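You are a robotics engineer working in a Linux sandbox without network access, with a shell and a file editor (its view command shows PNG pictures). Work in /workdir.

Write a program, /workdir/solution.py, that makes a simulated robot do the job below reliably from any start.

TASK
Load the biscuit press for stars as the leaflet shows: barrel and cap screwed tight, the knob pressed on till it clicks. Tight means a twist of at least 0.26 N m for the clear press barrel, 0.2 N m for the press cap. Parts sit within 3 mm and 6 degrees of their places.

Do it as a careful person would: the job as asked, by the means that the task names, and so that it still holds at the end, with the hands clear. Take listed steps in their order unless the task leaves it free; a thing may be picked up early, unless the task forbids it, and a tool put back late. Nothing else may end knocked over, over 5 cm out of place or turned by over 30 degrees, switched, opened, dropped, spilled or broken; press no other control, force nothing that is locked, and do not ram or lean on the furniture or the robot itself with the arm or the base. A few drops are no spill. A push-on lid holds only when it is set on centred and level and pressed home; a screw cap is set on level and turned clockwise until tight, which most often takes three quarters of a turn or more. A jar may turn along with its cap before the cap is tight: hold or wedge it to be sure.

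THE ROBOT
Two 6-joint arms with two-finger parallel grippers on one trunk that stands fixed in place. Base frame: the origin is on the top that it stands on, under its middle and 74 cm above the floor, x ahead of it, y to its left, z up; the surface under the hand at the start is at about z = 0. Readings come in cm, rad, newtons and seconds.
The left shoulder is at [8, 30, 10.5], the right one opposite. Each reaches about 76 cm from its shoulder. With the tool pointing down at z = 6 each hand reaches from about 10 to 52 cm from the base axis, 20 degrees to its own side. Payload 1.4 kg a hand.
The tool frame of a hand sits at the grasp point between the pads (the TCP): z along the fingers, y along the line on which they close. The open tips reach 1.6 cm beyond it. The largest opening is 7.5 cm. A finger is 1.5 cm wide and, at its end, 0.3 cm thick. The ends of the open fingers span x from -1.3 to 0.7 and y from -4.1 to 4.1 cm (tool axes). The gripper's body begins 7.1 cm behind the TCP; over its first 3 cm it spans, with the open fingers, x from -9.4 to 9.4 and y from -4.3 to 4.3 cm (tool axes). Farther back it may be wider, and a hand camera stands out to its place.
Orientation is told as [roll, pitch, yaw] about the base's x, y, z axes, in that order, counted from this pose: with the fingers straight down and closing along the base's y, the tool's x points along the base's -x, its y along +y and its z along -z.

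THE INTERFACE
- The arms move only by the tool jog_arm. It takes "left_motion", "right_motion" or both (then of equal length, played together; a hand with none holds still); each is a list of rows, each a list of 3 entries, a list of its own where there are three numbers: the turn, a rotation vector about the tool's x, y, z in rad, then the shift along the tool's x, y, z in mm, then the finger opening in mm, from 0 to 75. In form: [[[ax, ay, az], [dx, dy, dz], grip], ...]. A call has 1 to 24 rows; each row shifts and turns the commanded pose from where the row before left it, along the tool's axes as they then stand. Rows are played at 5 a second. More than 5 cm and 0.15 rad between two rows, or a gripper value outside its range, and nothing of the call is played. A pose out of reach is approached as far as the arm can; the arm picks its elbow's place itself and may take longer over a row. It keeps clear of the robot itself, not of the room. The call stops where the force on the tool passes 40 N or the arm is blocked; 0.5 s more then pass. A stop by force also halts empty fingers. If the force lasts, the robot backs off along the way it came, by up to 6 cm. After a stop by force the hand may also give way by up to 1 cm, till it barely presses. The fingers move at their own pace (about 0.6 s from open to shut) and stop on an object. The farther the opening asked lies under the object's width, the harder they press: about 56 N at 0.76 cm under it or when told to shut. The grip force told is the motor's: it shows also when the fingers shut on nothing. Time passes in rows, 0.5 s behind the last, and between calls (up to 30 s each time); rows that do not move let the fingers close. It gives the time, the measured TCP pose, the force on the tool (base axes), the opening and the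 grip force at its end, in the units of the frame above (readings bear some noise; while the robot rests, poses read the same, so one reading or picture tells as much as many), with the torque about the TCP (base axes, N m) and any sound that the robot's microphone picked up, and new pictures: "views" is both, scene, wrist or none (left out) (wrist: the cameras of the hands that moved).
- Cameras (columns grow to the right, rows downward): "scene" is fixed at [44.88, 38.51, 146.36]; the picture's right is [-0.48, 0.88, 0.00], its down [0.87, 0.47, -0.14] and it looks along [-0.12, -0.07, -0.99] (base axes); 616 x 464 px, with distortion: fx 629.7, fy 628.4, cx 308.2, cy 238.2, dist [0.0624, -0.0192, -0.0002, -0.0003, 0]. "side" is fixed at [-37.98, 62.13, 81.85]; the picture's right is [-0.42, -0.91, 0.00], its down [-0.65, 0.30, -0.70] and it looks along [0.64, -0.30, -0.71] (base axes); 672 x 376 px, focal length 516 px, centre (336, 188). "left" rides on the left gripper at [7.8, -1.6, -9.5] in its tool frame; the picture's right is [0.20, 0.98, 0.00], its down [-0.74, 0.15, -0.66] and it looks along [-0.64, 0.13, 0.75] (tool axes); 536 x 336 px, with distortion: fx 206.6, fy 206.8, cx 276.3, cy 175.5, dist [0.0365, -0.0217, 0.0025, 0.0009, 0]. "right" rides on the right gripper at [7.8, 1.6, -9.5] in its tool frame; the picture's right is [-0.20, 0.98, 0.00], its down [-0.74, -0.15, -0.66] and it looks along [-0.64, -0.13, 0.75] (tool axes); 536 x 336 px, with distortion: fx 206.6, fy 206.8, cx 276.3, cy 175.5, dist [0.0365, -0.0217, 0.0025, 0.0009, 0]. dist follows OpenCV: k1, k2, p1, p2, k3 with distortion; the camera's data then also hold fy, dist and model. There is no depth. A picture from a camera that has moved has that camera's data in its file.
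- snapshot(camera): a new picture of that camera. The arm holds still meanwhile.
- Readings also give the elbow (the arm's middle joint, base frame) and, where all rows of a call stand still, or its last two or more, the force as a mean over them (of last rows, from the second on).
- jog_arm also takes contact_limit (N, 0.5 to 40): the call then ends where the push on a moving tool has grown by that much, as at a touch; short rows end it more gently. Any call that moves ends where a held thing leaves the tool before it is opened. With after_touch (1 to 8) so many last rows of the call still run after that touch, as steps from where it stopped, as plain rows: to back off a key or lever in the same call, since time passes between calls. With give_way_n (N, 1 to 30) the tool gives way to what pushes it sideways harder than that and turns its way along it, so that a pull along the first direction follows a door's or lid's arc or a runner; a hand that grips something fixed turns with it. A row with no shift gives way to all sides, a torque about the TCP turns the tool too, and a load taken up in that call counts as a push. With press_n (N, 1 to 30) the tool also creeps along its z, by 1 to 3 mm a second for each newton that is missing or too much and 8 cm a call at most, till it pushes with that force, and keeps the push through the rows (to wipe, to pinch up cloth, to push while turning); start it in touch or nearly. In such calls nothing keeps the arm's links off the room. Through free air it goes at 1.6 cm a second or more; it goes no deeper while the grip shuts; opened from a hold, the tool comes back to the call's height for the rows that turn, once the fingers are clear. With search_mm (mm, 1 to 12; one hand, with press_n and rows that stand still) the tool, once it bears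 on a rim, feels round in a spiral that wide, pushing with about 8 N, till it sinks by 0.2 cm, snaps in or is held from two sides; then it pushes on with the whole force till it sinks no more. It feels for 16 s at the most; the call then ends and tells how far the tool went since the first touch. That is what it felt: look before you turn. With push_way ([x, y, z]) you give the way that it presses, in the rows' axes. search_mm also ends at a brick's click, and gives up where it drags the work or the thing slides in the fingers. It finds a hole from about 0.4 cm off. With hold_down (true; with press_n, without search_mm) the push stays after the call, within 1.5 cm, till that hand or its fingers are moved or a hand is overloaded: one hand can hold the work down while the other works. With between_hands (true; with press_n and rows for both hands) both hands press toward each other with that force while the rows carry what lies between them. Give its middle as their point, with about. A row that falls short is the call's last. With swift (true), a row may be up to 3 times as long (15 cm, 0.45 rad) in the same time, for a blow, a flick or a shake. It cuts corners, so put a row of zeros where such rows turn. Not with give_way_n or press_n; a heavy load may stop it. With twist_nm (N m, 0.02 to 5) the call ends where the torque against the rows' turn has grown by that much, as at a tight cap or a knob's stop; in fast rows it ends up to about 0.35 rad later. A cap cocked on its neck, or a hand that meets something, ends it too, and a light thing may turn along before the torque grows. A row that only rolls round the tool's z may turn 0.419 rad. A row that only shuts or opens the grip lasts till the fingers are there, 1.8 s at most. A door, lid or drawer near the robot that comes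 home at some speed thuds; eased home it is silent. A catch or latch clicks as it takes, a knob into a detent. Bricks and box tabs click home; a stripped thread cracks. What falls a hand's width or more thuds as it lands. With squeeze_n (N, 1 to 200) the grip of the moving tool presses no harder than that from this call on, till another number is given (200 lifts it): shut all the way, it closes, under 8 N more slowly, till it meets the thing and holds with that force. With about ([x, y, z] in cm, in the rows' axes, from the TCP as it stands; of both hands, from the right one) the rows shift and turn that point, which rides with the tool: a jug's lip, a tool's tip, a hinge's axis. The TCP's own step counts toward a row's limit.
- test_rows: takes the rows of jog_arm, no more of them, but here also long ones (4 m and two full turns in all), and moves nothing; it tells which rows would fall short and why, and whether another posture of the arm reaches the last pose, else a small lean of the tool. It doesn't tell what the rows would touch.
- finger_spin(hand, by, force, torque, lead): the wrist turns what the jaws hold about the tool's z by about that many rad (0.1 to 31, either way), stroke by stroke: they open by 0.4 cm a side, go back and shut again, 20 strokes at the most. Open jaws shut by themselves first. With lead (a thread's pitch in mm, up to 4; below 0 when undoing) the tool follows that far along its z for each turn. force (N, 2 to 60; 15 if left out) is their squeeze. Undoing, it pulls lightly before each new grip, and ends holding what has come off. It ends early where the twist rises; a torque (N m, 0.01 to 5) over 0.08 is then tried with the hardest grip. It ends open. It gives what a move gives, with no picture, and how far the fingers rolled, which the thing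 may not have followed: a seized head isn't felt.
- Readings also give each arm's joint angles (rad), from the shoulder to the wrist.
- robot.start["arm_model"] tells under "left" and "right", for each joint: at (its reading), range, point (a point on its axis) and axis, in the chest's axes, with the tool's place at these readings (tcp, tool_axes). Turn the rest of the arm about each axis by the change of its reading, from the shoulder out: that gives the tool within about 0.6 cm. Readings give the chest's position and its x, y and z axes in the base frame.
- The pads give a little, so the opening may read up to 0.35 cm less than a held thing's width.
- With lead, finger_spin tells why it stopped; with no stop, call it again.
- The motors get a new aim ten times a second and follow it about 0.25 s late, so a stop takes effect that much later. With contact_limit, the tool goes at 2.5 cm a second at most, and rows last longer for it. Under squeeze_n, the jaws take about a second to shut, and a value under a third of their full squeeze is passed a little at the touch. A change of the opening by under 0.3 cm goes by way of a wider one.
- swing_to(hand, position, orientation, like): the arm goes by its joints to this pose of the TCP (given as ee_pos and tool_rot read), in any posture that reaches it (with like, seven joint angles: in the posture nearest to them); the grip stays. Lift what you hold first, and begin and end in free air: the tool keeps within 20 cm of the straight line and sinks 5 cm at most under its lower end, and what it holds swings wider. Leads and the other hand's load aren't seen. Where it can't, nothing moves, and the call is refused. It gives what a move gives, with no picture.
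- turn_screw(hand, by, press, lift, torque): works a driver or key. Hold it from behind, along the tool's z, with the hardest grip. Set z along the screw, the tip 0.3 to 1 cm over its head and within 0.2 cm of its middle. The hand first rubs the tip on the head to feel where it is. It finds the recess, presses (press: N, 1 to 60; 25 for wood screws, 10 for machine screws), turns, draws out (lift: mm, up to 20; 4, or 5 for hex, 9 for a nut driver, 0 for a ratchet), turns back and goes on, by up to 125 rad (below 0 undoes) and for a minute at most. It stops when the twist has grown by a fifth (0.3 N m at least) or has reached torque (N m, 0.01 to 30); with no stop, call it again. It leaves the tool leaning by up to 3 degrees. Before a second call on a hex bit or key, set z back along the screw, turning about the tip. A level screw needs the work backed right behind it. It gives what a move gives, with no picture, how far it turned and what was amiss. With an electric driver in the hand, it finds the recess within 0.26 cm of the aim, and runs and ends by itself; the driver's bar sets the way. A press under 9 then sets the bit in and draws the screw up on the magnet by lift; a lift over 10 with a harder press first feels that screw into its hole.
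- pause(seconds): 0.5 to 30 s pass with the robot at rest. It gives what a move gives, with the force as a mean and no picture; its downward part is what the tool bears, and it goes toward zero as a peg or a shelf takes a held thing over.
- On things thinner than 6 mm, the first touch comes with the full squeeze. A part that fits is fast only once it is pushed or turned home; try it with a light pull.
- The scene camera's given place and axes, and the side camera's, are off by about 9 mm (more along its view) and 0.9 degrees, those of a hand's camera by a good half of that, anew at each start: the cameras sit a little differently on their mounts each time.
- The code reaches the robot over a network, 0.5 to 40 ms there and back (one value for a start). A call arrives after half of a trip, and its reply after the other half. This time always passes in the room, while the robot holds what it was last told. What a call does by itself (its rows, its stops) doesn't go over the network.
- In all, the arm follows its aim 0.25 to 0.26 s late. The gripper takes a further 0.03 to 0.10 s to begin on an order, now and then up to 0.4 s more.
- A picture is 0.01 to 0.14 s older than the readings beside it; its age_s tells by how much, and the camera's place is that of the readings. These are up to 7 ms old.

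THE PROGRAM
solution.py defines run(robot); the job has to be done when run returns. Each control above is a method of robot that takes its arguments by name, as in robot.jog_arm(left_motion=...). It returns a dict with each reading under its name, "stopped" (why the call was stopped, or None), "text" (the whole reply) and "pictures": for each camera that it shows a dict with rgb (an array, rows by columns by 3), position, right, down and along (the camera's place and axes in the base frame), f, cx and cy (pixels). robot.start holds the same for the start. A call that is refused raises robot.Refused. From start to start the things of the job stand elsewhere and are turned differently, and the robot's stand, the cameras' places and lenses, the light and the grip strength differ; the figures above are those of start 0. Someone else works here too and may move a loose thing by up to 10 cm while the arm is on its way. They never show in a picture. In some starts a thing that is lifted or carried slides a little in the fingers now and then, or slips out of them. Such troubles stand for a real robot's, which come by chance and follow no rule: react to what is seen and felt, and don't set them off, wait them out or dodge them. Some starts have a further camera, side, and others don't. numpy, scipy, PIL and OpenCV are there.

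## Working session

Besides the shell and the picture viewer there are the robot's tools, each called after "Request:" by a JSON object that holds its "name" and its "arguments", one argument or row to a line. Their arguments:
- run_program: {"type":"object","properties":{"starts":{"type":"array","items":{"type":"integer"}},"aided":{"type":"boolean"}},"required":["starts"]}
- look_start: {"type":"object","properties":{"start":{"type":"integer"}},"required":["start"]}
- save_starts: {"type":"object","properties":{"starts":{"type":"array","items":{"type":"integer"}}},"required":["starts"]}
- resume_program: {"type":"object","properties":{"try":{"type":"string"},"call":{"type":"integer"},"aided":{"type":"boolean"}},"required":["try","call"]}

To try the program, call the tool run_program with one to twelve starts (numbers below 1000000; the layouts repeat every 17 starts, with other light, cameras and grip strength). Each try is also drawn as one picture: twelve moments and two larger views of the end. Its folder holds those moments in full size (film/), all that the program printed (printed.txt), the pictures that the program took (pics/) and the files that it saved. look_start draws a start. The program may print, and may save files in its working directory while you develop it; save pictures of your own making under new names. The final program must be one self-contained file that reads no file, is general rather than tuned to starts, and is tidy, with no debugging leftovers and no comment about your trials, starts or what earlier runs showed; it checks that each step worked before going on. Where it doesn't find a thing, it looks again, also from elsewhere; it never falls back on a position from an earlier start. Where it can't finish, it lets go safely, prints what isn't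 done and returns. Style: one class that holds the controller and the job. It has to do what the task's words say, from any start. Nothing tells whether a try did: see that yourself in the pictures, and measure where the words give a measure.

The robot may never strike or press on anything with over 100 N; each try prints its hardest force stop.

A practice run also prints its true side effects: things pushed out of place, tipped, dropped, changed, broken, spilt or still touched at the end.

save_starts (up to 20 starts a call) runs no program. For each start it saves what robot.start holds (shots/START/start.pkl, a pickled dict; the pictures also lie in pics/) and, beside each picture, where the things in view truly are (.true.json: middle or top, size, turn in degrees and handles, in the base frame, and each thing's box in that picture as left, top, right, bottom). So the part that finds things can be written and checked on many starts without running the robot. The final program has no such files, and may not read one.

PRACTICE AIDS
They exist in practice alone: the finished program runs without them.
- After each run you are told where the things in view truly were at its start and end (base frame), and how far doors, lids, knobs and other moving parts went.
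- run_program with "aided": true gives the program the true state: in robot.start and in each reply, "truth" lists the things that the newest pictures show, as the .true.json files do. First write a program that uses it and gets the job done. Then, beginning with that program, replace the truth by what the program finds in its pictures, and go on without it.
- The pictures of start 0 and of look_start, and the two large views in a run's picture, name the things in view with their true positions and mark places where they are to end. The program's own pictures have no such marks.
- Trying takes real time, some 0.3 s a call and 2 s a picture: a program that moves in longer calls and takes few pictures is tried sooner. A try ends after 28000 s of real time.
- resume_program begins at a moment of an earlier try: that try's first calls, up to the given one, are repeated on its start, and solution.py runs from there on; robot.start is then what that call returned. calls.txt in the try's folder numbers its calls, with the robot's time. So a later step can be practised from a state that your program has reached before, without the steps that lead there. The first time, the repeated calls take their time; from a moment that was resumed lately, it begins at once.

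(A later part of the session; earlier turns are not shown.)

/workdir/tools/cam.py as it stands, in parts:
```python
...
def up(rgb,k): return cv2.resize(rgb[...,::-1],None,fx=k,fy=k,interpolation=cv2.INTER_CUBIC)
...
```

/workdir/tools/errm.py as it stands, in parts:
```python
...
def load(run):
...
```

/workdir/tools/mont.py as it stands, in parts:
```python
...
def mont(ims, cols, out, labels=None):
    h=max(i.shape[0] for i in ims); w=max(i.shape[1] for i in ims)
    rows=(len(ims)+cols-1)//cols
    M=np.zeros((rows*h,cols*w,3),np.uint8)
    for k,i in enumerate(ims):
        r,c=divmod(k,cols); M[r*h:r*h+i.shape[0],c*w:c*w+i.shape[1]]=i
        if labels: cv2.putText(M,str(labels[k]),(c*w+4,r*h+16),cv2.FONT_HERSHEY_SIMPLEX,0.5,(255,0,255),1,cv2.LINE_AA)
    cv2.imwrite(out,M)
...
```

```bash
cd /workdir && cat tools/kin.py tools/cam.py tools/fit.py
```

```text
import numpy as np, pickle
from scipy.spatial.transform import Rotation as Rot
R0=np.diag([-1.,1.,-1.])
def rpy2R(r): return Rot.from_euler('xyz',r).as_matrix()@R0
def R2rpy(R): return Rot.from_matrix(R@R0).as_euler('xyz')
def rv(v): return Rot.from_rotvec(v).as_matrix()
J=[0,1,3,4,5,6]
class Arm:
    def __init__(s,start,hand='left'):
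        m=start['arm_model'][hand]; c=np.array(start['chest position'])
        s.q0=np.array(m['at'])[J]; s.rng=np.array(m['range'])[J]
        s.pt=np.array(m['point'])[J]+c; ax=np.array(m['axis'])[J]; s.ax=ax/np.linalg.norm(ax,axis=1)[:,None]
        s.p0=np.array(m['tcp'])+c
        u,_,v=np.linalg.svd(np.array(m['tool_axes']).T); s.R0=u@v
    def fk(s,q,full=False):
        R=np.eye(3); t=np.zeros(3); P=[];A=[]
        for i in range(6):
            P.append(R@s.pt[i]+t); A.append(R@s.ax[i])
            Ri=rv(s.ax[i]*(q[i]-s.q0[i]))
            t=t+R@(s.pt[i]-Ri@s.pt[i]); R=R@Ri
        p=R@s.p0+t; Rt=R@s.R0
        return (p,Rt,np.array(P),np.array(A)) if full else (p,Rt)
    def ik(s,p,R,q=None,clip=False):
        if q is None:
            q=s.q0.copy(); q[0]=-np.arctan2(p[1]-s.pt[0,1],p[0]-s.pt[0,0])
        q=np.array(q,float)
        for it in range(60):
            pc,Rc,P,A=s.fk(q,True)
            e=np.r_[(p-pc)/20,Rot.from_matrix(R@Rc.T).as_rotvec()]
            if np.abs(e).max()<1e-5: break
            Jm=np.r_[np.cross(A,pc-P).T/20,A.T]
            d=np.linalg.solve(Jm.T@Jm+1e-4*np.eye(6),Jm.T@e)
            q=q+d*min(1,0.4/np.abs(d).max())
        ok=np.abs(e).max()<1e-3
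        margin=np.minimum(q-s.rng[:,0],s.rng[:,1]-q).min()
        return q,(margin if ok else -9)
if __name__=='__main__':
    a=Arm(pickle.load(open('shots/1/start.pkl','rb')))
    print('min outward tilt (deg) for joint margin 0.03')
    rs=[8,12,16,20,24,28,32,36,40,44,48,52,56,60,64,68]
    print('z\\r',*[f'{r:3d}' for r in rs])
    for z in [1,3,6,9,12,14,16,18,20,22,24,26,30,35]:
        row=[]
        for r in rs:
            best=None
            for t in range(-30,91,2):
                q,m=a.ik(np.array([6+r,30,z]),rpy2R([0,-np.radians(t),0]))
                if m>0.03: best=t;break
            row.append(best)
        print(f'{z:3d}',*[f'{b:3d}' if b is not None else '  -' for b in row])
import numpy as np, cv2, pickle
from scipy.spatial.transform import Rotation as Rot
def rv(v): return Rot.from_rotvec(v).as_matrix()
class Cam:
    def __init__(s,p):
        s.rgb=p['rgb']; s.t=np.array(p['position'],float)
        u,_,v=np.linalg.svd(np.array([p['right'],p['down'],p['along']],float).T); s.R=u@v
        s.fx=p['f']; s.fy=p.get('fy',p['f']); s.cx=p['cx']; s.cy=p['cy']; s.d=np.array(p.get('dist',[0]*5),float)
    def projc(s,X):
        x=X[...,0]/X[...,2]; y=X[...,1]/X[...,2]; r2=x*x+y*y; k1,k2,p1,p2,k3=s.d
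        k=1+r2*(k1+r2*(k2+r2*k3))
        return np.stack([s.fx*(x*k+2*p1*x*y+p2*(r2+2*x*x))+s.cx,s.fy*(y*k+p1*(r2+2*y*y)+2*p2*x*y)+s.cy],-1)
    def proj(s,X,R=None,t=None):
        R=s.R if R is None else R; t=s.t if t is None else t
        return s.projc((np.asarray(X,float)-t)@R)
    def ray(s,uv):
        K=np.array([[s.fx,0,s.cx],[0,s.fy,s.cy],[0,0,1]])
        n=cv2.undistortPointsIter(np.asarray(uv,float).reshape(-1,1,2),K,s.d,None,None,(3,30,1e-9)).reshape(-1,2)
        return np.c_[n,np.ones(len(n))]
def circ(c,r,n=48,ax=(0,0,1)):
    ax=np.array(ax,float); u=np.cross(ax,[0,1,0.01]); u/=np.linalg.norm(u); v=np.cross(ax,u)
    a=np.linspace(0,2*np.pi,n,endpoint=False)
    return np.array(c)+r*(np.cos(a)[:,None]*u+np.sin(a)[:,None]*v)
def up(rgb,k): return cv2.resize(rgb[...,::-1],None,fx=k,fy=k,interpolation=cv2.INTER_CUBIC)
def draw(im,uv,k,col=(0,255,0),closed=True):
    if np.abs(uv).max()>3000: return
    cv2.polylines(im,[np.round(((uv+0.5)*k-0.5)*16).astype(np.int32)],closed,col,1,cv2.LINE_AA,4)
import numpy as np, cv2, pickle
from scipy.spatial.transform import Rotation as Rot
from scipy.ndimage import map_coordinates
from cam import Cam, rv, up, draw
class Shape:
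    """closed (r,z) polygon, counter-clockwise (outer side going up)"""
    def __init__(s,prof,clear=False,smooth=()):
        s.P=np.array(prof,float); s.clear=clear; s.smooth=set(smooth)
        d=np.roll(s.P,-1,0)-s.P; s.L=np.linalg.norm(d,axis=1); s.N=np.c_[d[:,1],-d[:,0]]/s.L[:,None]
        s.R=s.P[:,0].max(); s.H=s.P[:,1].max()
        g=np.zeros((int(s.H*50)+9,int(s.R*50)+9),np.uint8)
        Q=s.P.copy(); Q[Q[:,0]==0,0]=-0.1
        cv2.fillPoly(g,[np.round((Q*50+4)*16).astype(np.int32)],1,shift=4); s.grid=cv2.erode(g,np.ones((3,3),np.uint8))>0
    def hit(s,X,D,tmax=None):
        ts=np.arange(0.06,np.hypot(2*s.R,s.H),0.08)
        Y=X[:,None]+ts[:,None]*D[:,None]
        r=(np.hypot(Y[...,0],Y[...,1])*50+4.5).astype(int).clip(0,s.grid.shape[1]-1); z=(Y[...,2]*50+4.5).astype(int).clip(0,s.grid.shape[0]-1)
        return s.grid[z,r].any(1)
    def outline(s,C,step):
        """C camera in the shape's frame -> points, tangents, (vertex i, vertex j, frac), outer flag"""
        rho=np.hypot(C[0],C[1]); a0=np.arctan2(C[1],C[0]); X=[];T=[];I=[]; n=len(s.P)
        for i,(r,z) in enumerate(s.P):
            if r>0:
                m=max(12,int(2*np.pi*r/step)); a=np.arange(m)*2*np.pi/m
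                f=[N[0]*(rho*np.cos(a)-r)+N[1]*(C[2]-z)>0 for N in (s.N[i-1],s.N[i])]
                k=(f[0]!=f[1]) if i in s.smooth else (f[0]|f[1])
                a=a[k]+a0; X.append(np.c_[r*np.cos(a),r*np.sin(a),np.full(len(a),z)]); T.append(np.c_[-np.sin(a),np.cos(a),0*a]); I+=[(i,i,0)]*len(a)
            N=s.N[i]; j=(i+1)%n
            if abs(N[0])>1e-3 and max(r,s.P[j,0])>0:
                c=(N[0]*r+N[1]*(z-C[2]))/(N[0]*rho+1e-9)
                if abs(c)<1:
                    m=max(1,int(s.L[i]/step)); u=(np.arange(m)+0.5)/m; Q=s.P[i]+u[:,None]*(s.P[j]-s.P[i]); d=(s.P[j]-s.P[i])/s.L[i]
                    for a in (a0+np.arccos(c),a0-np.arccos(c)):
                        X.append(np.c_[Q[:,0]*np.cos(a),Q[:,0]*np.sin(a),Q[:,1]]); T.append(np.tile([d[0]*np.cos(a),d[0]*np.sin(a),d[1]],(m,1))); I+=[(i,j,x) for x in u]
        X=np.vstack(X);T=np.vstack(T);I=np.array(I); D=C-X; D/=np.linalg.norm(D,axis=1)[:,None]
        k=~s.hit(X,D); X,T,I,D=X[k],T[k],I[k],D[k]
        return X,T,I,~s.hit(X,-D)
    def covers(s,X,C):
        D=C-X; L=np.linalg.norm(D,axis=1); D=D/L[:,None]; mid=np.array([0,0,s.H/2]); rad=np.hypot(s.R,s.H/2)
        t=((mid-X)*D).sum(1); near=(np.linalg.norm(X+t[:,None]*D-mid,axis=1)<rad)&(t>-rad)
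        out=np.zeros(len(X),bool)
        if near.any(): out[near]=s.hit(X[near]+np.maximum(t[near]-rad,0)[:,None]*D[near],D[near])
        return out
def feat(rgb,sig=0.6):
    f=cv2.GaussianBlur(rgb.astype(np.float32),(0,0),sig)
    return f
def samp(f,uv):
    sh=uv.shape[:-1]; m=uv.reshape(-1,sh[-1],2).astype(np.float32)
    return cv2.remap(f,m[...,0],m[...,1],cv2.INTER_CUBIC,borderMode=cv2.BORDER_REPLICATE).reshape(*sh,-1)
def search(f,uv,n,S,minstr=4.):
    s=np.arange(-S-0.75,S+0.76,0.25); t=np.c_[-n[:,1],n[:,0]]
    p=sum(samp(f,uv[:,None]+s[:,None]*n[:,None]+k*t[:,None]) for k in(-1,0,1))/3
    g=np.linalg.norm(p[:,4:]-p[:,:-4],axis=2); s=s[2:-2]
    pk=(g[:,1:-1]>=g[:,:-2])&(g[:,1:-1]>g[:,2:])
    sc=np.where(pk,np.sqrt(g[:,1:-1])*np.exp(-0.5*(s[1:-1]/(0.7*S))**2),0); j=sc.argmax(1)+1; i=np.arange(len(uv))
    a,b,c=g[i,j-1],g[i,j],g[i,j+1]; off=s[j]+0.25*0.5*(a-c)/np.minimum(a-2*b+c,-1e-6)
    return off,np.where(sc.max(1)>0,b,0)
def finger_mask(shape,w):
    m=np.zeros(shape[:2],np.uint8); k=(7.5-w)*7.6
    cv2.fillPoly(m,[np.array([(205+k,120+k*.15),(235+k,125+k*.15),(215+k*1.6,280),(310-k*1.6,280),(315-k,140-k*.15),(348-k,140-k*.15),(460-k*1.5,270),(460,336),(60,336),(60+k*1.5,220)],np.int32)],1)
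    return m>0
SH={
'press foot':Shape([(1.9,0),(3.7,0),(3.7,0.4),(2.95,0.4),(2.95,3.2),(2.65,3.2),(2.65,1.0),(1.9,1.0)]),
'press cap':Shape([(0.5,0),(3.0,0),(3.0,1.9),(1.1,1.9),(1.1,2.8),(0.5,2.8)]),
'brass stop sleeve':Shape([(0.55,0),(1.0,0),(1.0,2.2),(0.55,2.2)]),
'plunger':Shape([(0,0),(2.1,0),(2.1,0.8),(0.4,0.8),(0.4,9.8),(0.3,9.9),(0,9.9)],smooth=[4]),
'roll of chilled dough':Shape([(0,0),(1.8,0),(2.05,0.25),(2.05,8.75),(1.8,9),(0,9)],smooth=[1,2,3,4]),
'palm knob':Shape([(0,0),(1.2,0),(1.2,1.8),(2,1.8),(2,2.8),(1.8,3.05),(1.1,3.3),(0,3.4)],smooth=[2,3,4,5,6]),
'star disc':Shape([(0,0),(2.45,0),(2.45,0.4),(0,0.4)],smooth=[2]),
'sealing ring':Shape([(2.15,0),(2.5,0),(2.5,0.4),(2.15,0.4)],smooth=[0,1,2,3]),
'dough dish':Shape([(0,0),(4.3,0),(4.6,0.9),(0,0.9)],smooth=[1,2]),
'clear press barrel':Shape([(2.25,9.6),(2.6,9.6),(2.6,11),(2.25,11)]),
}
SH['clover disc']=SH['ribbon disc']=SH['star disc']
def edges(cam,R,t,name,pos,others=(),mask=None,px=2.5,Ro=np.eye(3),SH=SH):
    sh=SH[name]; C=Ro.T@(t-pos); dist=np.linalg.norm(C-[0,0,sh.H/2])
    Xo,T,I,outer=sh.outline(C,px*dist/cam.fx); X=Xo@Ro.T+pos; T=T@Ro.T
    Xc=(X-t)@R; k=(Xc[:,2]>2)&(np.abs(Xc[:,:2]).max(1)<1.6*Xc[:,2])
    for n,p in others:
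        if n!=name and k.any(): k[k]&=~SH[n].covers(X[k]-p,t-p)
    uv=cam.proj(X,R,t); h,w=cam.rgb.shape[:2]
    k&=(uv[:,0]>3)&(uv[:,0]<w-4)&(uv[:,1]>3)&(uv[:,1]<h-4)
    if mask is not None: k[k]&=~mask[uv[k,1].astype(int),uv[k,0].astype(int)]
    d=cam.proj(X+0.01*T,R,t)-uv; d/=np.linalg.norm(d,axis=1)[:,None]+1e-12
    return X[k],uv[k],np.c_[d[:,1],-d[:,0]][k],I[k],outer[k],Xo[k]
```

View /workdir/start0/pics/000_scene.png

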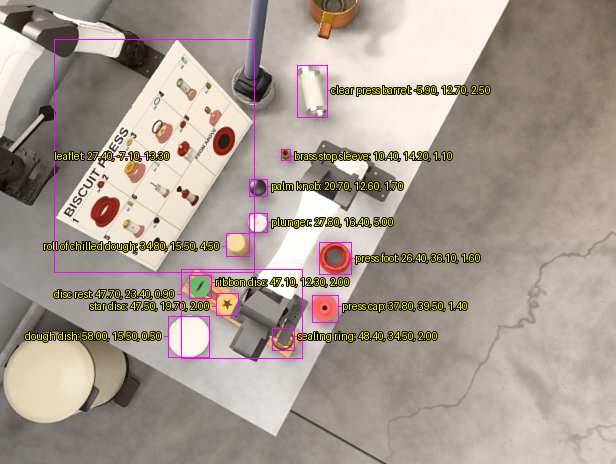

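```bash
cd /workdir && cat tools/errm.py tools/fing.py tools/sheet.py; cat tools/pnp.py | head -60
```

```text
import sys; sys.path.insert(0,'/workdir/tools')
from cam import *; from kin import *
from scipy.optimize import least_squares
np.set_printoptions(precision=2,suppress=True,linewidth=220)
def load(run):
    L=pickle.load(open(run+'/log.pkl','rb')); P=pickle.load(open(run+'/poses2.pkl','rb')); a=Arm(L[0]); D=[]
    for i,(R,t,res,C) in P.items():
        o=L[i]; c=Cam(o['pictures']['left']); q=np.array(o['left_joint angles'])[J]
        if res>0.36 or abs(o['left_ft_force'][2])>8: continue
        p,Rt,PP,A=a.fk(q,True); qp=np.array(L[i-1]['left_joint angles'])[J] if i else q
        com=p+Rt@[-4.4,0,-12]
        tau=np.array([A[j]@sum(np.cross(x-PP[j],[0,0,-m]) for x,m,k in ((PP[2],1.5,2),(PP[3],1.0,3),(com,1.0,6)) if k>j) for j in range(6)])/10
        D.append(dict(i=i,q=q,c=c,R=R,t=t,C=C,P=PP,A=A,p=p,Rt=Rt,tau=tau,dq=np.sign(q-qp)*(np.abs(q-qp)>0.01)))
    return D
def model(d,x,opt):
    dq=x[:6].copy(); k=12
    if 'sag' in opt: dq[1:4]+=x[k:k+3]*d['tau'][1:4]; k+=3
    if 'back' in opt: dq+=x[k:k+6]*d['dq']; k+=6
    if 'scale' in opt: dq+=x[k:k+6]*(d['q']-[0.3,0.1,1.6,1.3,1.57,0]); k+=6
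    c=d['c']; R=c.R@rv(x[6:9]); t=c.t+d['Rt']@x[9:12]
    for j in range(5,-1,-1):
        Q=rv(d['A'][j]*dq[j]); R=Q@R; t=Q@(t-d['P'][j])+d['P'][j]
    if 'base' in opt:
        Q=rv([x[k],x[k+1],0]); R=Q@R; t=Q@(t-[6,30,0])+[6,30,0]+x[k+2:k+5]; k+=5
    if 'tool' in opt:
        Q=rv(d['Rt']@x[k:k+3]); R=Q@R; t=Q@(t-d['p'])+d['p']; k+=3
    return R,t
PRI={'sag':[.01]*3,'back':[.01]*6,'scale':[.03]*6,'base':[.03,.03,1,1,1],'tool':[.05]*3}
def fitm(D,opt,verbose=False):
    sd=np.array([.06]*6+[.008]*3+[.4]*3+sum((PRI[k] for k in PRI if k in opt),[]))
    W=[np.linalg.cholesky(np.linalg.inv(d['C']+np.diag([.001**2]*3+[.03**2]*3))).T for d in D]
    def err(x):
        E=[]
        for d in D:
            R,t=model(d,x,opt); E.append(np.r_[Rot.from_matrix(d['R']@R.T).as_rotvec(),d['t']-t])
        return np.array(E)
    r=least_squares(lambda x:np.r_[np.concatenate([w@e for w,e in zip(W,err(x))]),x/sd],np.zeros(len(sd)),loss='soft_l1',f_scale=2,x_scale=sd)
    E=err(r.x); x=r.x
    print(opt,f'cost {r.cost:.0f} rot',np.degrees(np.median(np.abs(E[:,:3]),0))*1.48,'pos',np.median(np.abs(E[:,3:]),0)*1.48)
    print('    off',np.degrees(x[:6]),'mount',np.degrees(x[6:9]),x[9:12],'rest',np.where(sd[12:]<.5,np.degrees(x[12:]),x[12:]))
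    if verbose:
        for d,e in zip(D,E): print(d['i'],d['q'],d['dq'],np.degrees(e[:3]),e[3:],np.degrees(np.sqrt(np.diag(d['C'])[:3])))
    return x
if __name__=='__main__':
  for run in sys.argv[1:]:
    D=load(run); print(run,len(D))
    for opt in ([],['sag'],['back'],['scale'],['base'],['sag','base'],['sag','back'],['sag','back','base'],['sag','back','scale','base']): fitm(D,opt)
import sys,glob; sys.path.insert(0,'/workdir/tools')
from fit import *; from kin import *; from mont import mont
from scipy.optimize import least_squares
np.set_printoptions(precision=3,suppress=True,linewidth=200)
MT=np.array([7.8,-1.6,-9.53]); u,_,v=np.linalg.svd(np.array([[0.203,0.979,0],[-0.7385,0.153,-0.6565],[-0.643,0.133,0.754]]).T); MR=u@v
def pose(m): return MR@rv(m[:3]),MT+m[3:]
def pts(V,w,u=None):
    X=[];T=[];I=[]
    for s in(-1,1):
        W=V*[1,s,1]+[0,s*w/2,0]
        for i,n in enumerate(NS):
            for f in (np.arange(n)+.5)/n: X.append(W[i]+f*(W[i+1]-W[i])); T.append((W[i+1]-W[i])*s)
    return np.array(X),np.array(T)
NS=[24,12,2,5,30]
if __name__=='__main__':
    L2=pickle.load(open('runs/005_start6/log.pkl','rb')); L1=pickle.load(open('runs/004_start1/log.pkl','rb'))
    c=Cam(L2[15]['pictures']['left']); R,t=pose(np.r_[np.radians([-.42,.12,.17]),0.27,-.16,-.8])
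    V=[]
    for a,b in (((125,220),(405,240)),((203,161),(355,186)),((221,137),(340,157)),((225,136),(335,156)),((225.5,147),(330,168)),((202,255),(324,258))):
        def f(x):
            return np.r_[c.proj(x*[1,-1,1]-[0,3.75,0],R,t)-a,c.proj(x+[0,3.75,0],R,t)-b]*([1,1,1,.1] if a[1]==255 else 1)
        r=least_squares(f,np.zeros(3)); V.append(r.x); print(r.x,r.fun)
    V=np.array(V); V[3:,1]=0
    D=[]
    for d in sorted(glob.glob('shots/*'),key=lambda s:int(s[6:])):
        st=pickle.load(open(d+'/start.pkl','rb')); D.append((int(d[6:]),st['pictures']['left']['rgb'],7.5))
    D+=[(6,L2[i]['pictures']['left']['rgb'],w) for i,w in((15,7.5),(19,7.5),(3,5.5),(4,3.5),(23,7.5))]+[(1,L1[i]['pictures']['left']['rgb'],7.5) for i in(12,27)]
    ids=sorted({d[0] for d in D}); M=np.zeros((len(ids),6)); F=[feat(d[1]) for d in D]
    def uvn(V,w,m):
        X,T=pts(V,w); uv=c.proj(X,*pose(m)); d=c.proj(X+.01*T,*pose(m))-uv; d/=np.linalg.norm(d,axis=1)[:,None]; return uv,np.c_[d[:,1],-d[:,0]]
    for k,s in enumerate(ids):
        j=[d[0] for d in D].index(s); g=np.log(F[j].mean(2)+20); best=-9
        X,T=pts(V,7.5); uv,n=uvn(V,7.5,np.zeros(6))
        for tx in np.arange(-1.2,1.21,.1):
            for ty in np.arange(-1.2,1.21,.1):
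                TT=np.array([[tx,ty,tz] for tz in np.arange(-1.5,1.51,.25)])@MR.T
                u=c.projc((X[None]-MT-TT[:,None])@MR)
                sc=np.clip(samp(g,u-1.5*n)-samp(g,u+1.5*n),-.3,.3)[...,0].mean(1)
                if np.abs(sc).max()>best: best=np.abs(sc).max(); M[k,3:]=TT[np.abs(sc).argmax()]; sg=np.sign(sc[np.abs(sc).argmax()])
    print('sign',sg)
    free=np.ones((6,3),bool); free[3:,1]=False; V0=V.copy()
    for S in(3,2,2,1.5,1.5):
        O=[]
        for d,f in zip(D,F):
            uv,n=uvn(V,d[2],M[ids.index(d[0])]); off,st=search(f,uv,n,S); O.append((uv+off[:,None]*n,n,st>10))
        def res(x):
            W=V.copy(); W[free]=x[:free.sum()]; m=x[free.sum():].reshape(-1,6); P={w:pts(W,w)[0] for w in(7.5,5.5,3.5)}
            return np.concatenate([((c.proj(P[d[2]],*pose(m[ids.index(d[0])]))-o[0])*o[1]).sum(1)[o[2]] for d,o in zip(D,O)]+[(m/([.008]*3+[.4]*3)).ravel()*.35,(W-V0).ravel()*.3])
        r=least_squares(res,np.r_[V[free],M.ravel()],loss='soft_l1',f_scale=.4,x_scale='jac',max_nfev=8); V[free]=r.x[:free.sum()]; M=r.x[free.sum():].reshape(-1,6); print(np.median(np.abs(r.fun)))
    print(V); 
    for s,m in zip(ids,M):
        if s in (0,1,2,3,6,7): print(s,np.degrees(m[:3]),m[3:])
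    print('mean',np.degrees(M[:,:3].mean(0)),M[:,3:].mean(0),'sd',np.degrees(M[:,:3].std(0)),M[:,3:].std(0))
    pickle.dump((V,dict(zip(ids,M))),open('out/fing.pkl','wb')); ims=[]
    for d in D[:6]+D[-5:-2]:
        im=up(d[1],2)
        for u in uvn(V,d[2],M[ids.index(d[0])])[0]: cv2.circle(im,tuple(np.round(((u+.5)*2-.5)*16).astype(int)),12,(0,255,0),-1,cv2.LINE_AA,4)
        ims.append(im[230:560,200:860])
    mont(ims,3,'out/m.png')
import sys; sys.path.insert(0,'/workdir/tools')
from cam import *; from mont import mont
run=sys.argv[1]; k=float(sys.argv[2]); cols=int(sys.argv[3])
L=pickle.load(open(f'{run}/log.pkl','rb'))
idx=[int(x) for x in sys.argv[4].split(',')] if len(sys.argv)>4 and sys.argv[4]!='all' else [i for i,o in enumerate(L) if 'left' in (o.get('pictures') or {})]
x0,y0,x1,y1=map(int,sys.argv[5].split(',')) if len(sys.argv)>5 else (0,0,536,336)
mont([up(L[i]['pictures']['left']['rgb'][y0:y1,x0:x1],k) for i in idx],cols,'/workdir/out/m.png',[f"{i} {L[i]['tag']}" for i in idx])
import sys; sys.path.insert(0,'/workdir/tools')
from fit import *; from mont import mont
from scipy.optimize import least_squares
def blobs(rgb):
    hsv=cv2.cvtColor(rgb,cv2.COLOR_RGB2HSV).astype(int); h,s,v=hsv.transpose(2,0,1)
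    return {'red':((h<8)|(h>170))&(s>110)&(v>50),'green':(h>45)&(h<85)&(s>60),'blue':(h>98)&(h<115)&(s>95)&(v>130),'yellow':(h>17)&(h<32)&(s>80)}
COL={'press foot':'red','press cap':'red','clover disc':'blue','ribbon disc':'green','star disc':'yellow','roll of chilled dough':'yellow','brass stop sleeve':'yellow'}
def objs(o,T):
    for t in o.get('truth',[]): T[t['name']]=t
    return [(n,np.array([*t['centre'][:2],t['foot_top_z'][0]])) for n,t in T.items() if n in SH and t['tilt']==0]
def solve(o,O,x0=None,use=None):
    c=Cam(o['pictures']['left']); f=feat(c.rgb); mask=finger_mask(c.rgb.shape,o['left_grip_width'])
    pose=lambda x:(c.R@rv(x[:3]),c.t+c.R@x[3:])
    x=np.zeros(6) if x0 is None else x0.copy()
    # coarse: maximise blurred colour-edge agreement over rotations
    B=blobs(c.rgb); DT={k:cv2.distanceTransform((cv2.morphologyEx(b.astype(np.uint8),cv2.MORPH_GRADIENT,np.ones((2,2)))==0).astype(np.uint8),cv2.DIST_L2,3) for k,b in B.items()}
    E=[(COL[n],(lambda e:e[0][e[4]])(edges(c,*pose(x),n,p,O,mask,5))) for n,p in O if n in COL]; E=[e for e in E if len(e[1])]
    def cost(x):
        R,t=pose(x); tot=0
        for k,X in E:
            uv=c.proj(X,R,t); u=uv[:,0].clip(0,535).astype(int); v=uv[:,1].clip(0,335).astype(int)
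            tot+=np.minimum(DT[k][v,u],6).sum()*(0.4 if k=='yellow' else 1)
        return tot
    rng=np.random.default_rng(0); best=cost(x)
    for sc in (1,1,.5,.25,.12):
        xb=x
        for i in range(250):
            y=xb+sc*rng.normal(size=6)*[.035,.035,.035,.4,.4,.4]; v=cost(y)
            if v<best: best=v; x=y
            if sc<1: xb=x
    for S in (5,4,3,2,1.5,1.5):
        R,t=pose(x); A=[]
        for n,p in O:
            if use and n not in use: continue
            X,uv,nn,I,outer,_=edges(c,R,t,n,p,O,mask)
            if len(X)<5: continue
            off,st=search(f,uv,nn,S); k=(st>8)&outer
            A.append((X[k],uv[k]+off[k,None]*nn[k],nn[k]))
        X,uv,nn=[np.vstack(a) for a in zip(*A)]
        r=least_squares(lambda x:np.r_[((c.proj(X,*pose(x))-uv)*nn).sum(1),x[3:]*0.5],x,loss='cauchy',f_scale=0.25*S); x=r.x
    return x,pose(x),np.median(np.abs(r.fun)),np.sqrt(np.diag(np.linalg.inv(r.jac.T@r.jac)))*0.5,c
def overlay(c,R,t,O,k=1.5,mask=None):
    im=up(c.rgb,k)
    for n,p in O:
        for u in edges(c,R,t,n,p,O,mask,3)[1]: cv2.circle(im,tuple(np.round(((u+.5)*k-.5)*16).astype(int)),10,(0,255,0),-1,cv2.LINE_AA,4)
    return im
if __name__=='__main__':
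    np.set_printoptions(precision=2,suppress=True,linewidth=200)
    L=pickle.load(open(sys.argv[1]+'/log.pkl','rb')); T={}; out={}; ims=[]
    use=[n for n in SH if n not in('clear press barrel','plunger','palm knob','dough dish')]
    for i,o in enumerate(L):
        O=objs(o,T)
        if 'left' not in (o.get('pictures') or {}): continue
        try: x,(R,t),res,sd,c=solve(o,O,use=use)
        except Exception as e: print(i,'fail',e); continue
        out[i]=(R,t,res,sd)
        print(i,np.array(o['left_joint angles'])[[0,1,3,4,5,6]],'rot',np.degrees(c.R@x[:3]),'pos',c.R@x[3:],f'res {res:.2f}',np.degrees(sd[:3]).max().round(2))
        ims.append(overlay(c,R,t,O,1.2))
    pickle.dump(out,open(sys.argv[1]+'/poses.pkl','wb')); mont(ims[::max(1,len(ims)//9)][:9],3,'/workdir/out/m.png')
```

```bash
cd /workdir && python3 tools/sheet.py runs/006_start0 1 3 all && python3 -c "
import pickle
L=pickle.load(open('runs/006_start0/log.pkl','rb'))
print(L[1]['text']); print(L[1].keys()); print({k:(v if k!='rgb' else v.shape) for k,v in L[1]['pictures'].items()} if 0 else L[2]['pictures'].keys())
print(L[0]['arm_model']['left']); print(L[0]['truth'][:3])
"
```

```text
time_s: 0.8
left_ee_pos: [39.47, 29.56, 14.97]
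left_tool_rot: [-0.007, 0.016, 0.0]
left_ft_force: [-1.7, 0.3, -1.3]
left_wrist_torque: [0.01, -0.02, -0.01]
left_grip_width: 7.47
left_grasp_force: 0.1
left_joint angles: [0.009, 0.449, 0.0, 1.178, 1.531, 1.564, 0.009]
left_elbow: [19.6, 29.89, 34.29]
left hand out of reach, approached as far as the arm can: row 1 (row 1: joint 4 at its end (1 is at the shoulder); short by 0.4 cm and 0.0 rad)
right_ee_pos: [39.56, -29.58, 12.25]
right_tool_rot: [0.005, 0.031, -0.002]
right_ft_force: [0.3, -0.3, 0.0]
right_wrist_torque: [-0.02, 0.01, 0.0]
right_grip_width: 7.52
right_grasp_force: 0.0
right_joint angles: [0.009, 0.454, 0.0, 1.283, 1.436, 1.566, 0.009]
right_elbow: [19.57, -29.88, 34.23]
left joints allow a turn about the tool's z of: [2.094, -2.094]
chest position: [-0.0, 0.01, 10.52]
chest axes: [[1.0, 0.0, 0.0], [0.0, 1.0, 0.0], [0.0, 0.0, 1.0]]
dict_keys(['stopped', 'text', 'time_s', 'left_ee_pos', 'left_tool_rot', 'left_ft_force', 'left_wrist_torque', 'left_grip_width', 'left_grasp_force', 'left_joint angles', 'left_elbow', 'left hand out of reach, approached as far as the arm can', "left joints allow a turn about the tool's z of", 'chest position', 'chest axes', 'truth', 'pictures', 'tag', 'cp', 'cR'])
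dict_keys(['left'])
{'at': [0.00803, 0.44733, 0.0, 1.26344, 1.44967, 1.56399, 0.00838], 'range': [[-2.58309, 3.01942], [-1.53589, 2.05949], [0.0, 0.0], [0.03491, 3.05433], [-1.53589, 1.53589], [0.03491, 3.10669], [-2.05949, 2.05949]], 'point': [[6.0, 30.0, -4.09], [8.0, 29.98, 0.0], [8.0, 29.98, 0.0], [19.42, 29.89, 23.81], [44.52, 29.69, 26.33], [48.33, 29.66, 18.85], [44.31, 29.67, 15.4]], 'axis': [[0.0, 0.0, -1.0], [0.008, 1.0, 0.0], [0.0, 0.0, 0.0], [0.008, 1.0, 0.0], [0.008, 1.0, 0.0], [0.9998, -0.008, -0.019], [0.019, 0.0067, 0.9998]], 'slides': [False, False, False, False, False, False, False], 'tcp': [39.66, 29.58, 2.38], 'tool_axes': [[-0.9998, -0.0004, 0.019], [-0.0005, 1.0, -0.0067], [-0.019, -0.0067, -0.9998]]}
[{'name': 'press foot', 'centre': [26.4, 36.1, 1.6], 'size': [7.4, 7.4, 3.2], 'yaw': 14.0, 'tilt': 0, 'foot_top_z': [0.0, 3.2]}, {'name': 'star disc', 'centre': [47.5, 19.7, 2.0], 'size': [4.9, 4.9, 0.4], 'yaw': 177.0, 'tilt': 0, 'foot_top_z': [1.8, 2.2]}, {'name': 'sealing ring', 'centre': [48.4, 34.5, 2.0], 'size': [5.0, 5.0, 0.4], 'yaw': 177.0, 'tilt': 0, 'foot_top_z': [1.8, 2.2]}]
```

View /workdir/out/m.png

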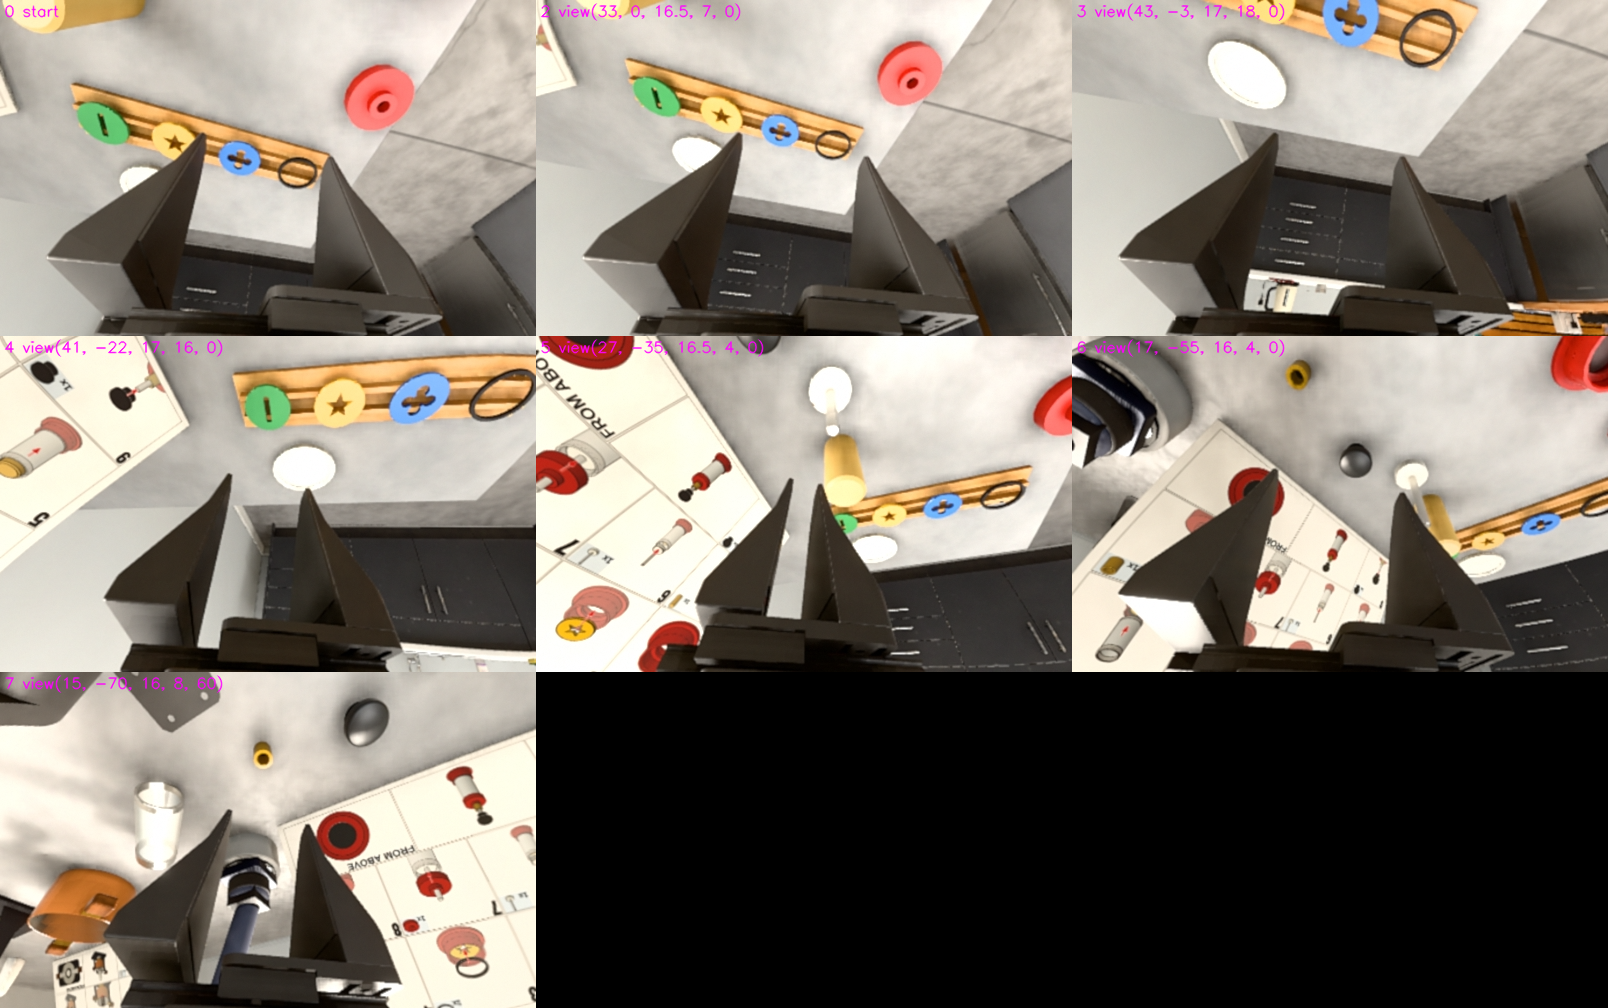

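```bash
cd /workdir && cat tools/mont.py && python3 - <<'E'
import sys; sys.path.insert(0,'tools')
from cam import *; from mont import mont
L=pickle.load(open('runs/005_start6/log.pkl','rb'))
print([(i,o['tag'],o['left_grip_width']) for i,o in enumerate(L) if 'left' in (o.get('pictures') or {})])
ims=[]
for i in (15,4):
    g=(255*(L[i]['pictures']['left']['rgb']/255.)**0.6).astype(np.uint8)
    ims.append(up(g[115:275,150:410],6))
mont(ims,1,'out/m.png')
E
```

```text
import sys, cv2, numpy as np
def mont(ims, cols, out, labels=None):
    h=max(i.shape[0] for i in ims); w=max(i.shape[1] for i in ims)
    rows=(len(ims)+cols-1)//cols
    M=np.zeros((rows*h,cols*w,3),np.uint8)
    for k,i in enumerate(ims):
        r,c=divmod(k,cols); M[r*h:r*h+i.shape[0],c*w:c*w+i.shape[1]]=i
        if labels: cv2.putText(M,str(labels[k]),(c*w+4,r*h+16),cv2.FONT_HERSHEY_SIMPLEX,0.5,(255,0,255),1,cv2.LINE_AA)
    cv2.imwrite(out,M)
if __name__=='__main__':
    out=sys.argv[1]; cols=int(sys.argv[2]); sc=float(sys.argv[3])
    ims=[cv2.resize(cv2.imread(f),None,fx=sc,fy=sc,interpolation=cv2.INTER_CUBIC if sc>1 else cv2.INTER_AREA) for f in sys.argv[4:]]
    mont(ims,cols,out,[f[-28:] for f in sys.argv[4:]])
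[(0, 'start', 7.49), (2, 'g75', 7.49), (3, 'g55', 5.5), (4, 'g35', 3.52), (5, 'g15', 1.48), (6, 'g0', 0.0), (8, 'press foot top', 7.48), (9, 'press foot (0, 0, 0, 0)', 7.49), (10, 'press foot (0, 0, 5, 1)', 7.48), (11, 'press foot (25, 0, 0, 0)', 7.48), (13, 'press cap top', 7.48), (14, 'press cap (0, 0, 0, 0)', 7.48), (15, 'press cap (0, 0, 5.5, 0)', 7.48), (17, 'brass stop sleeve top', 7.48), (18, 'brass stop sleeve (0, 0, 0, 0)', 7.48), (19, 'brass stop sleeve (0, 0, 5, 0)', 7.48), (20, 'brass stop sleeve (30, 0, 0, 0)', 7.48), (22, 'plunger top', 7.48), (23, 'plunger (0, 0, 0, 0)', 7.48), (24, 'plunger (15, 0, 0, 0)', 7.48), (26, 'palm knob top', 7.48), (27, 'palm knob (0, 0, 0, 0)', 7.48), (28, 'palm knob (25, 0, 0, 0)', 7.48), (30, 'clear press barrel top', 7.48), (31, 'clear press barrel (0, 0, 0, 0)', 7.48), (34, 'clear press barrel (0, 0, 5, 2.5)', 7.48), (35, 'clear press barrel (25, 0, 0, -1)', 7.48), (38, 'clear press barrel (0, 0, -3.5, 3)', 7.48), (40, 'star disc top', 7.48), (41, 'star disc (20, 0, 0, 0)', 7.48), (43, 'sealing ring top', 7.48), (44, 'sealing ring (20, 0, 0, 0)', 7.48)]
```

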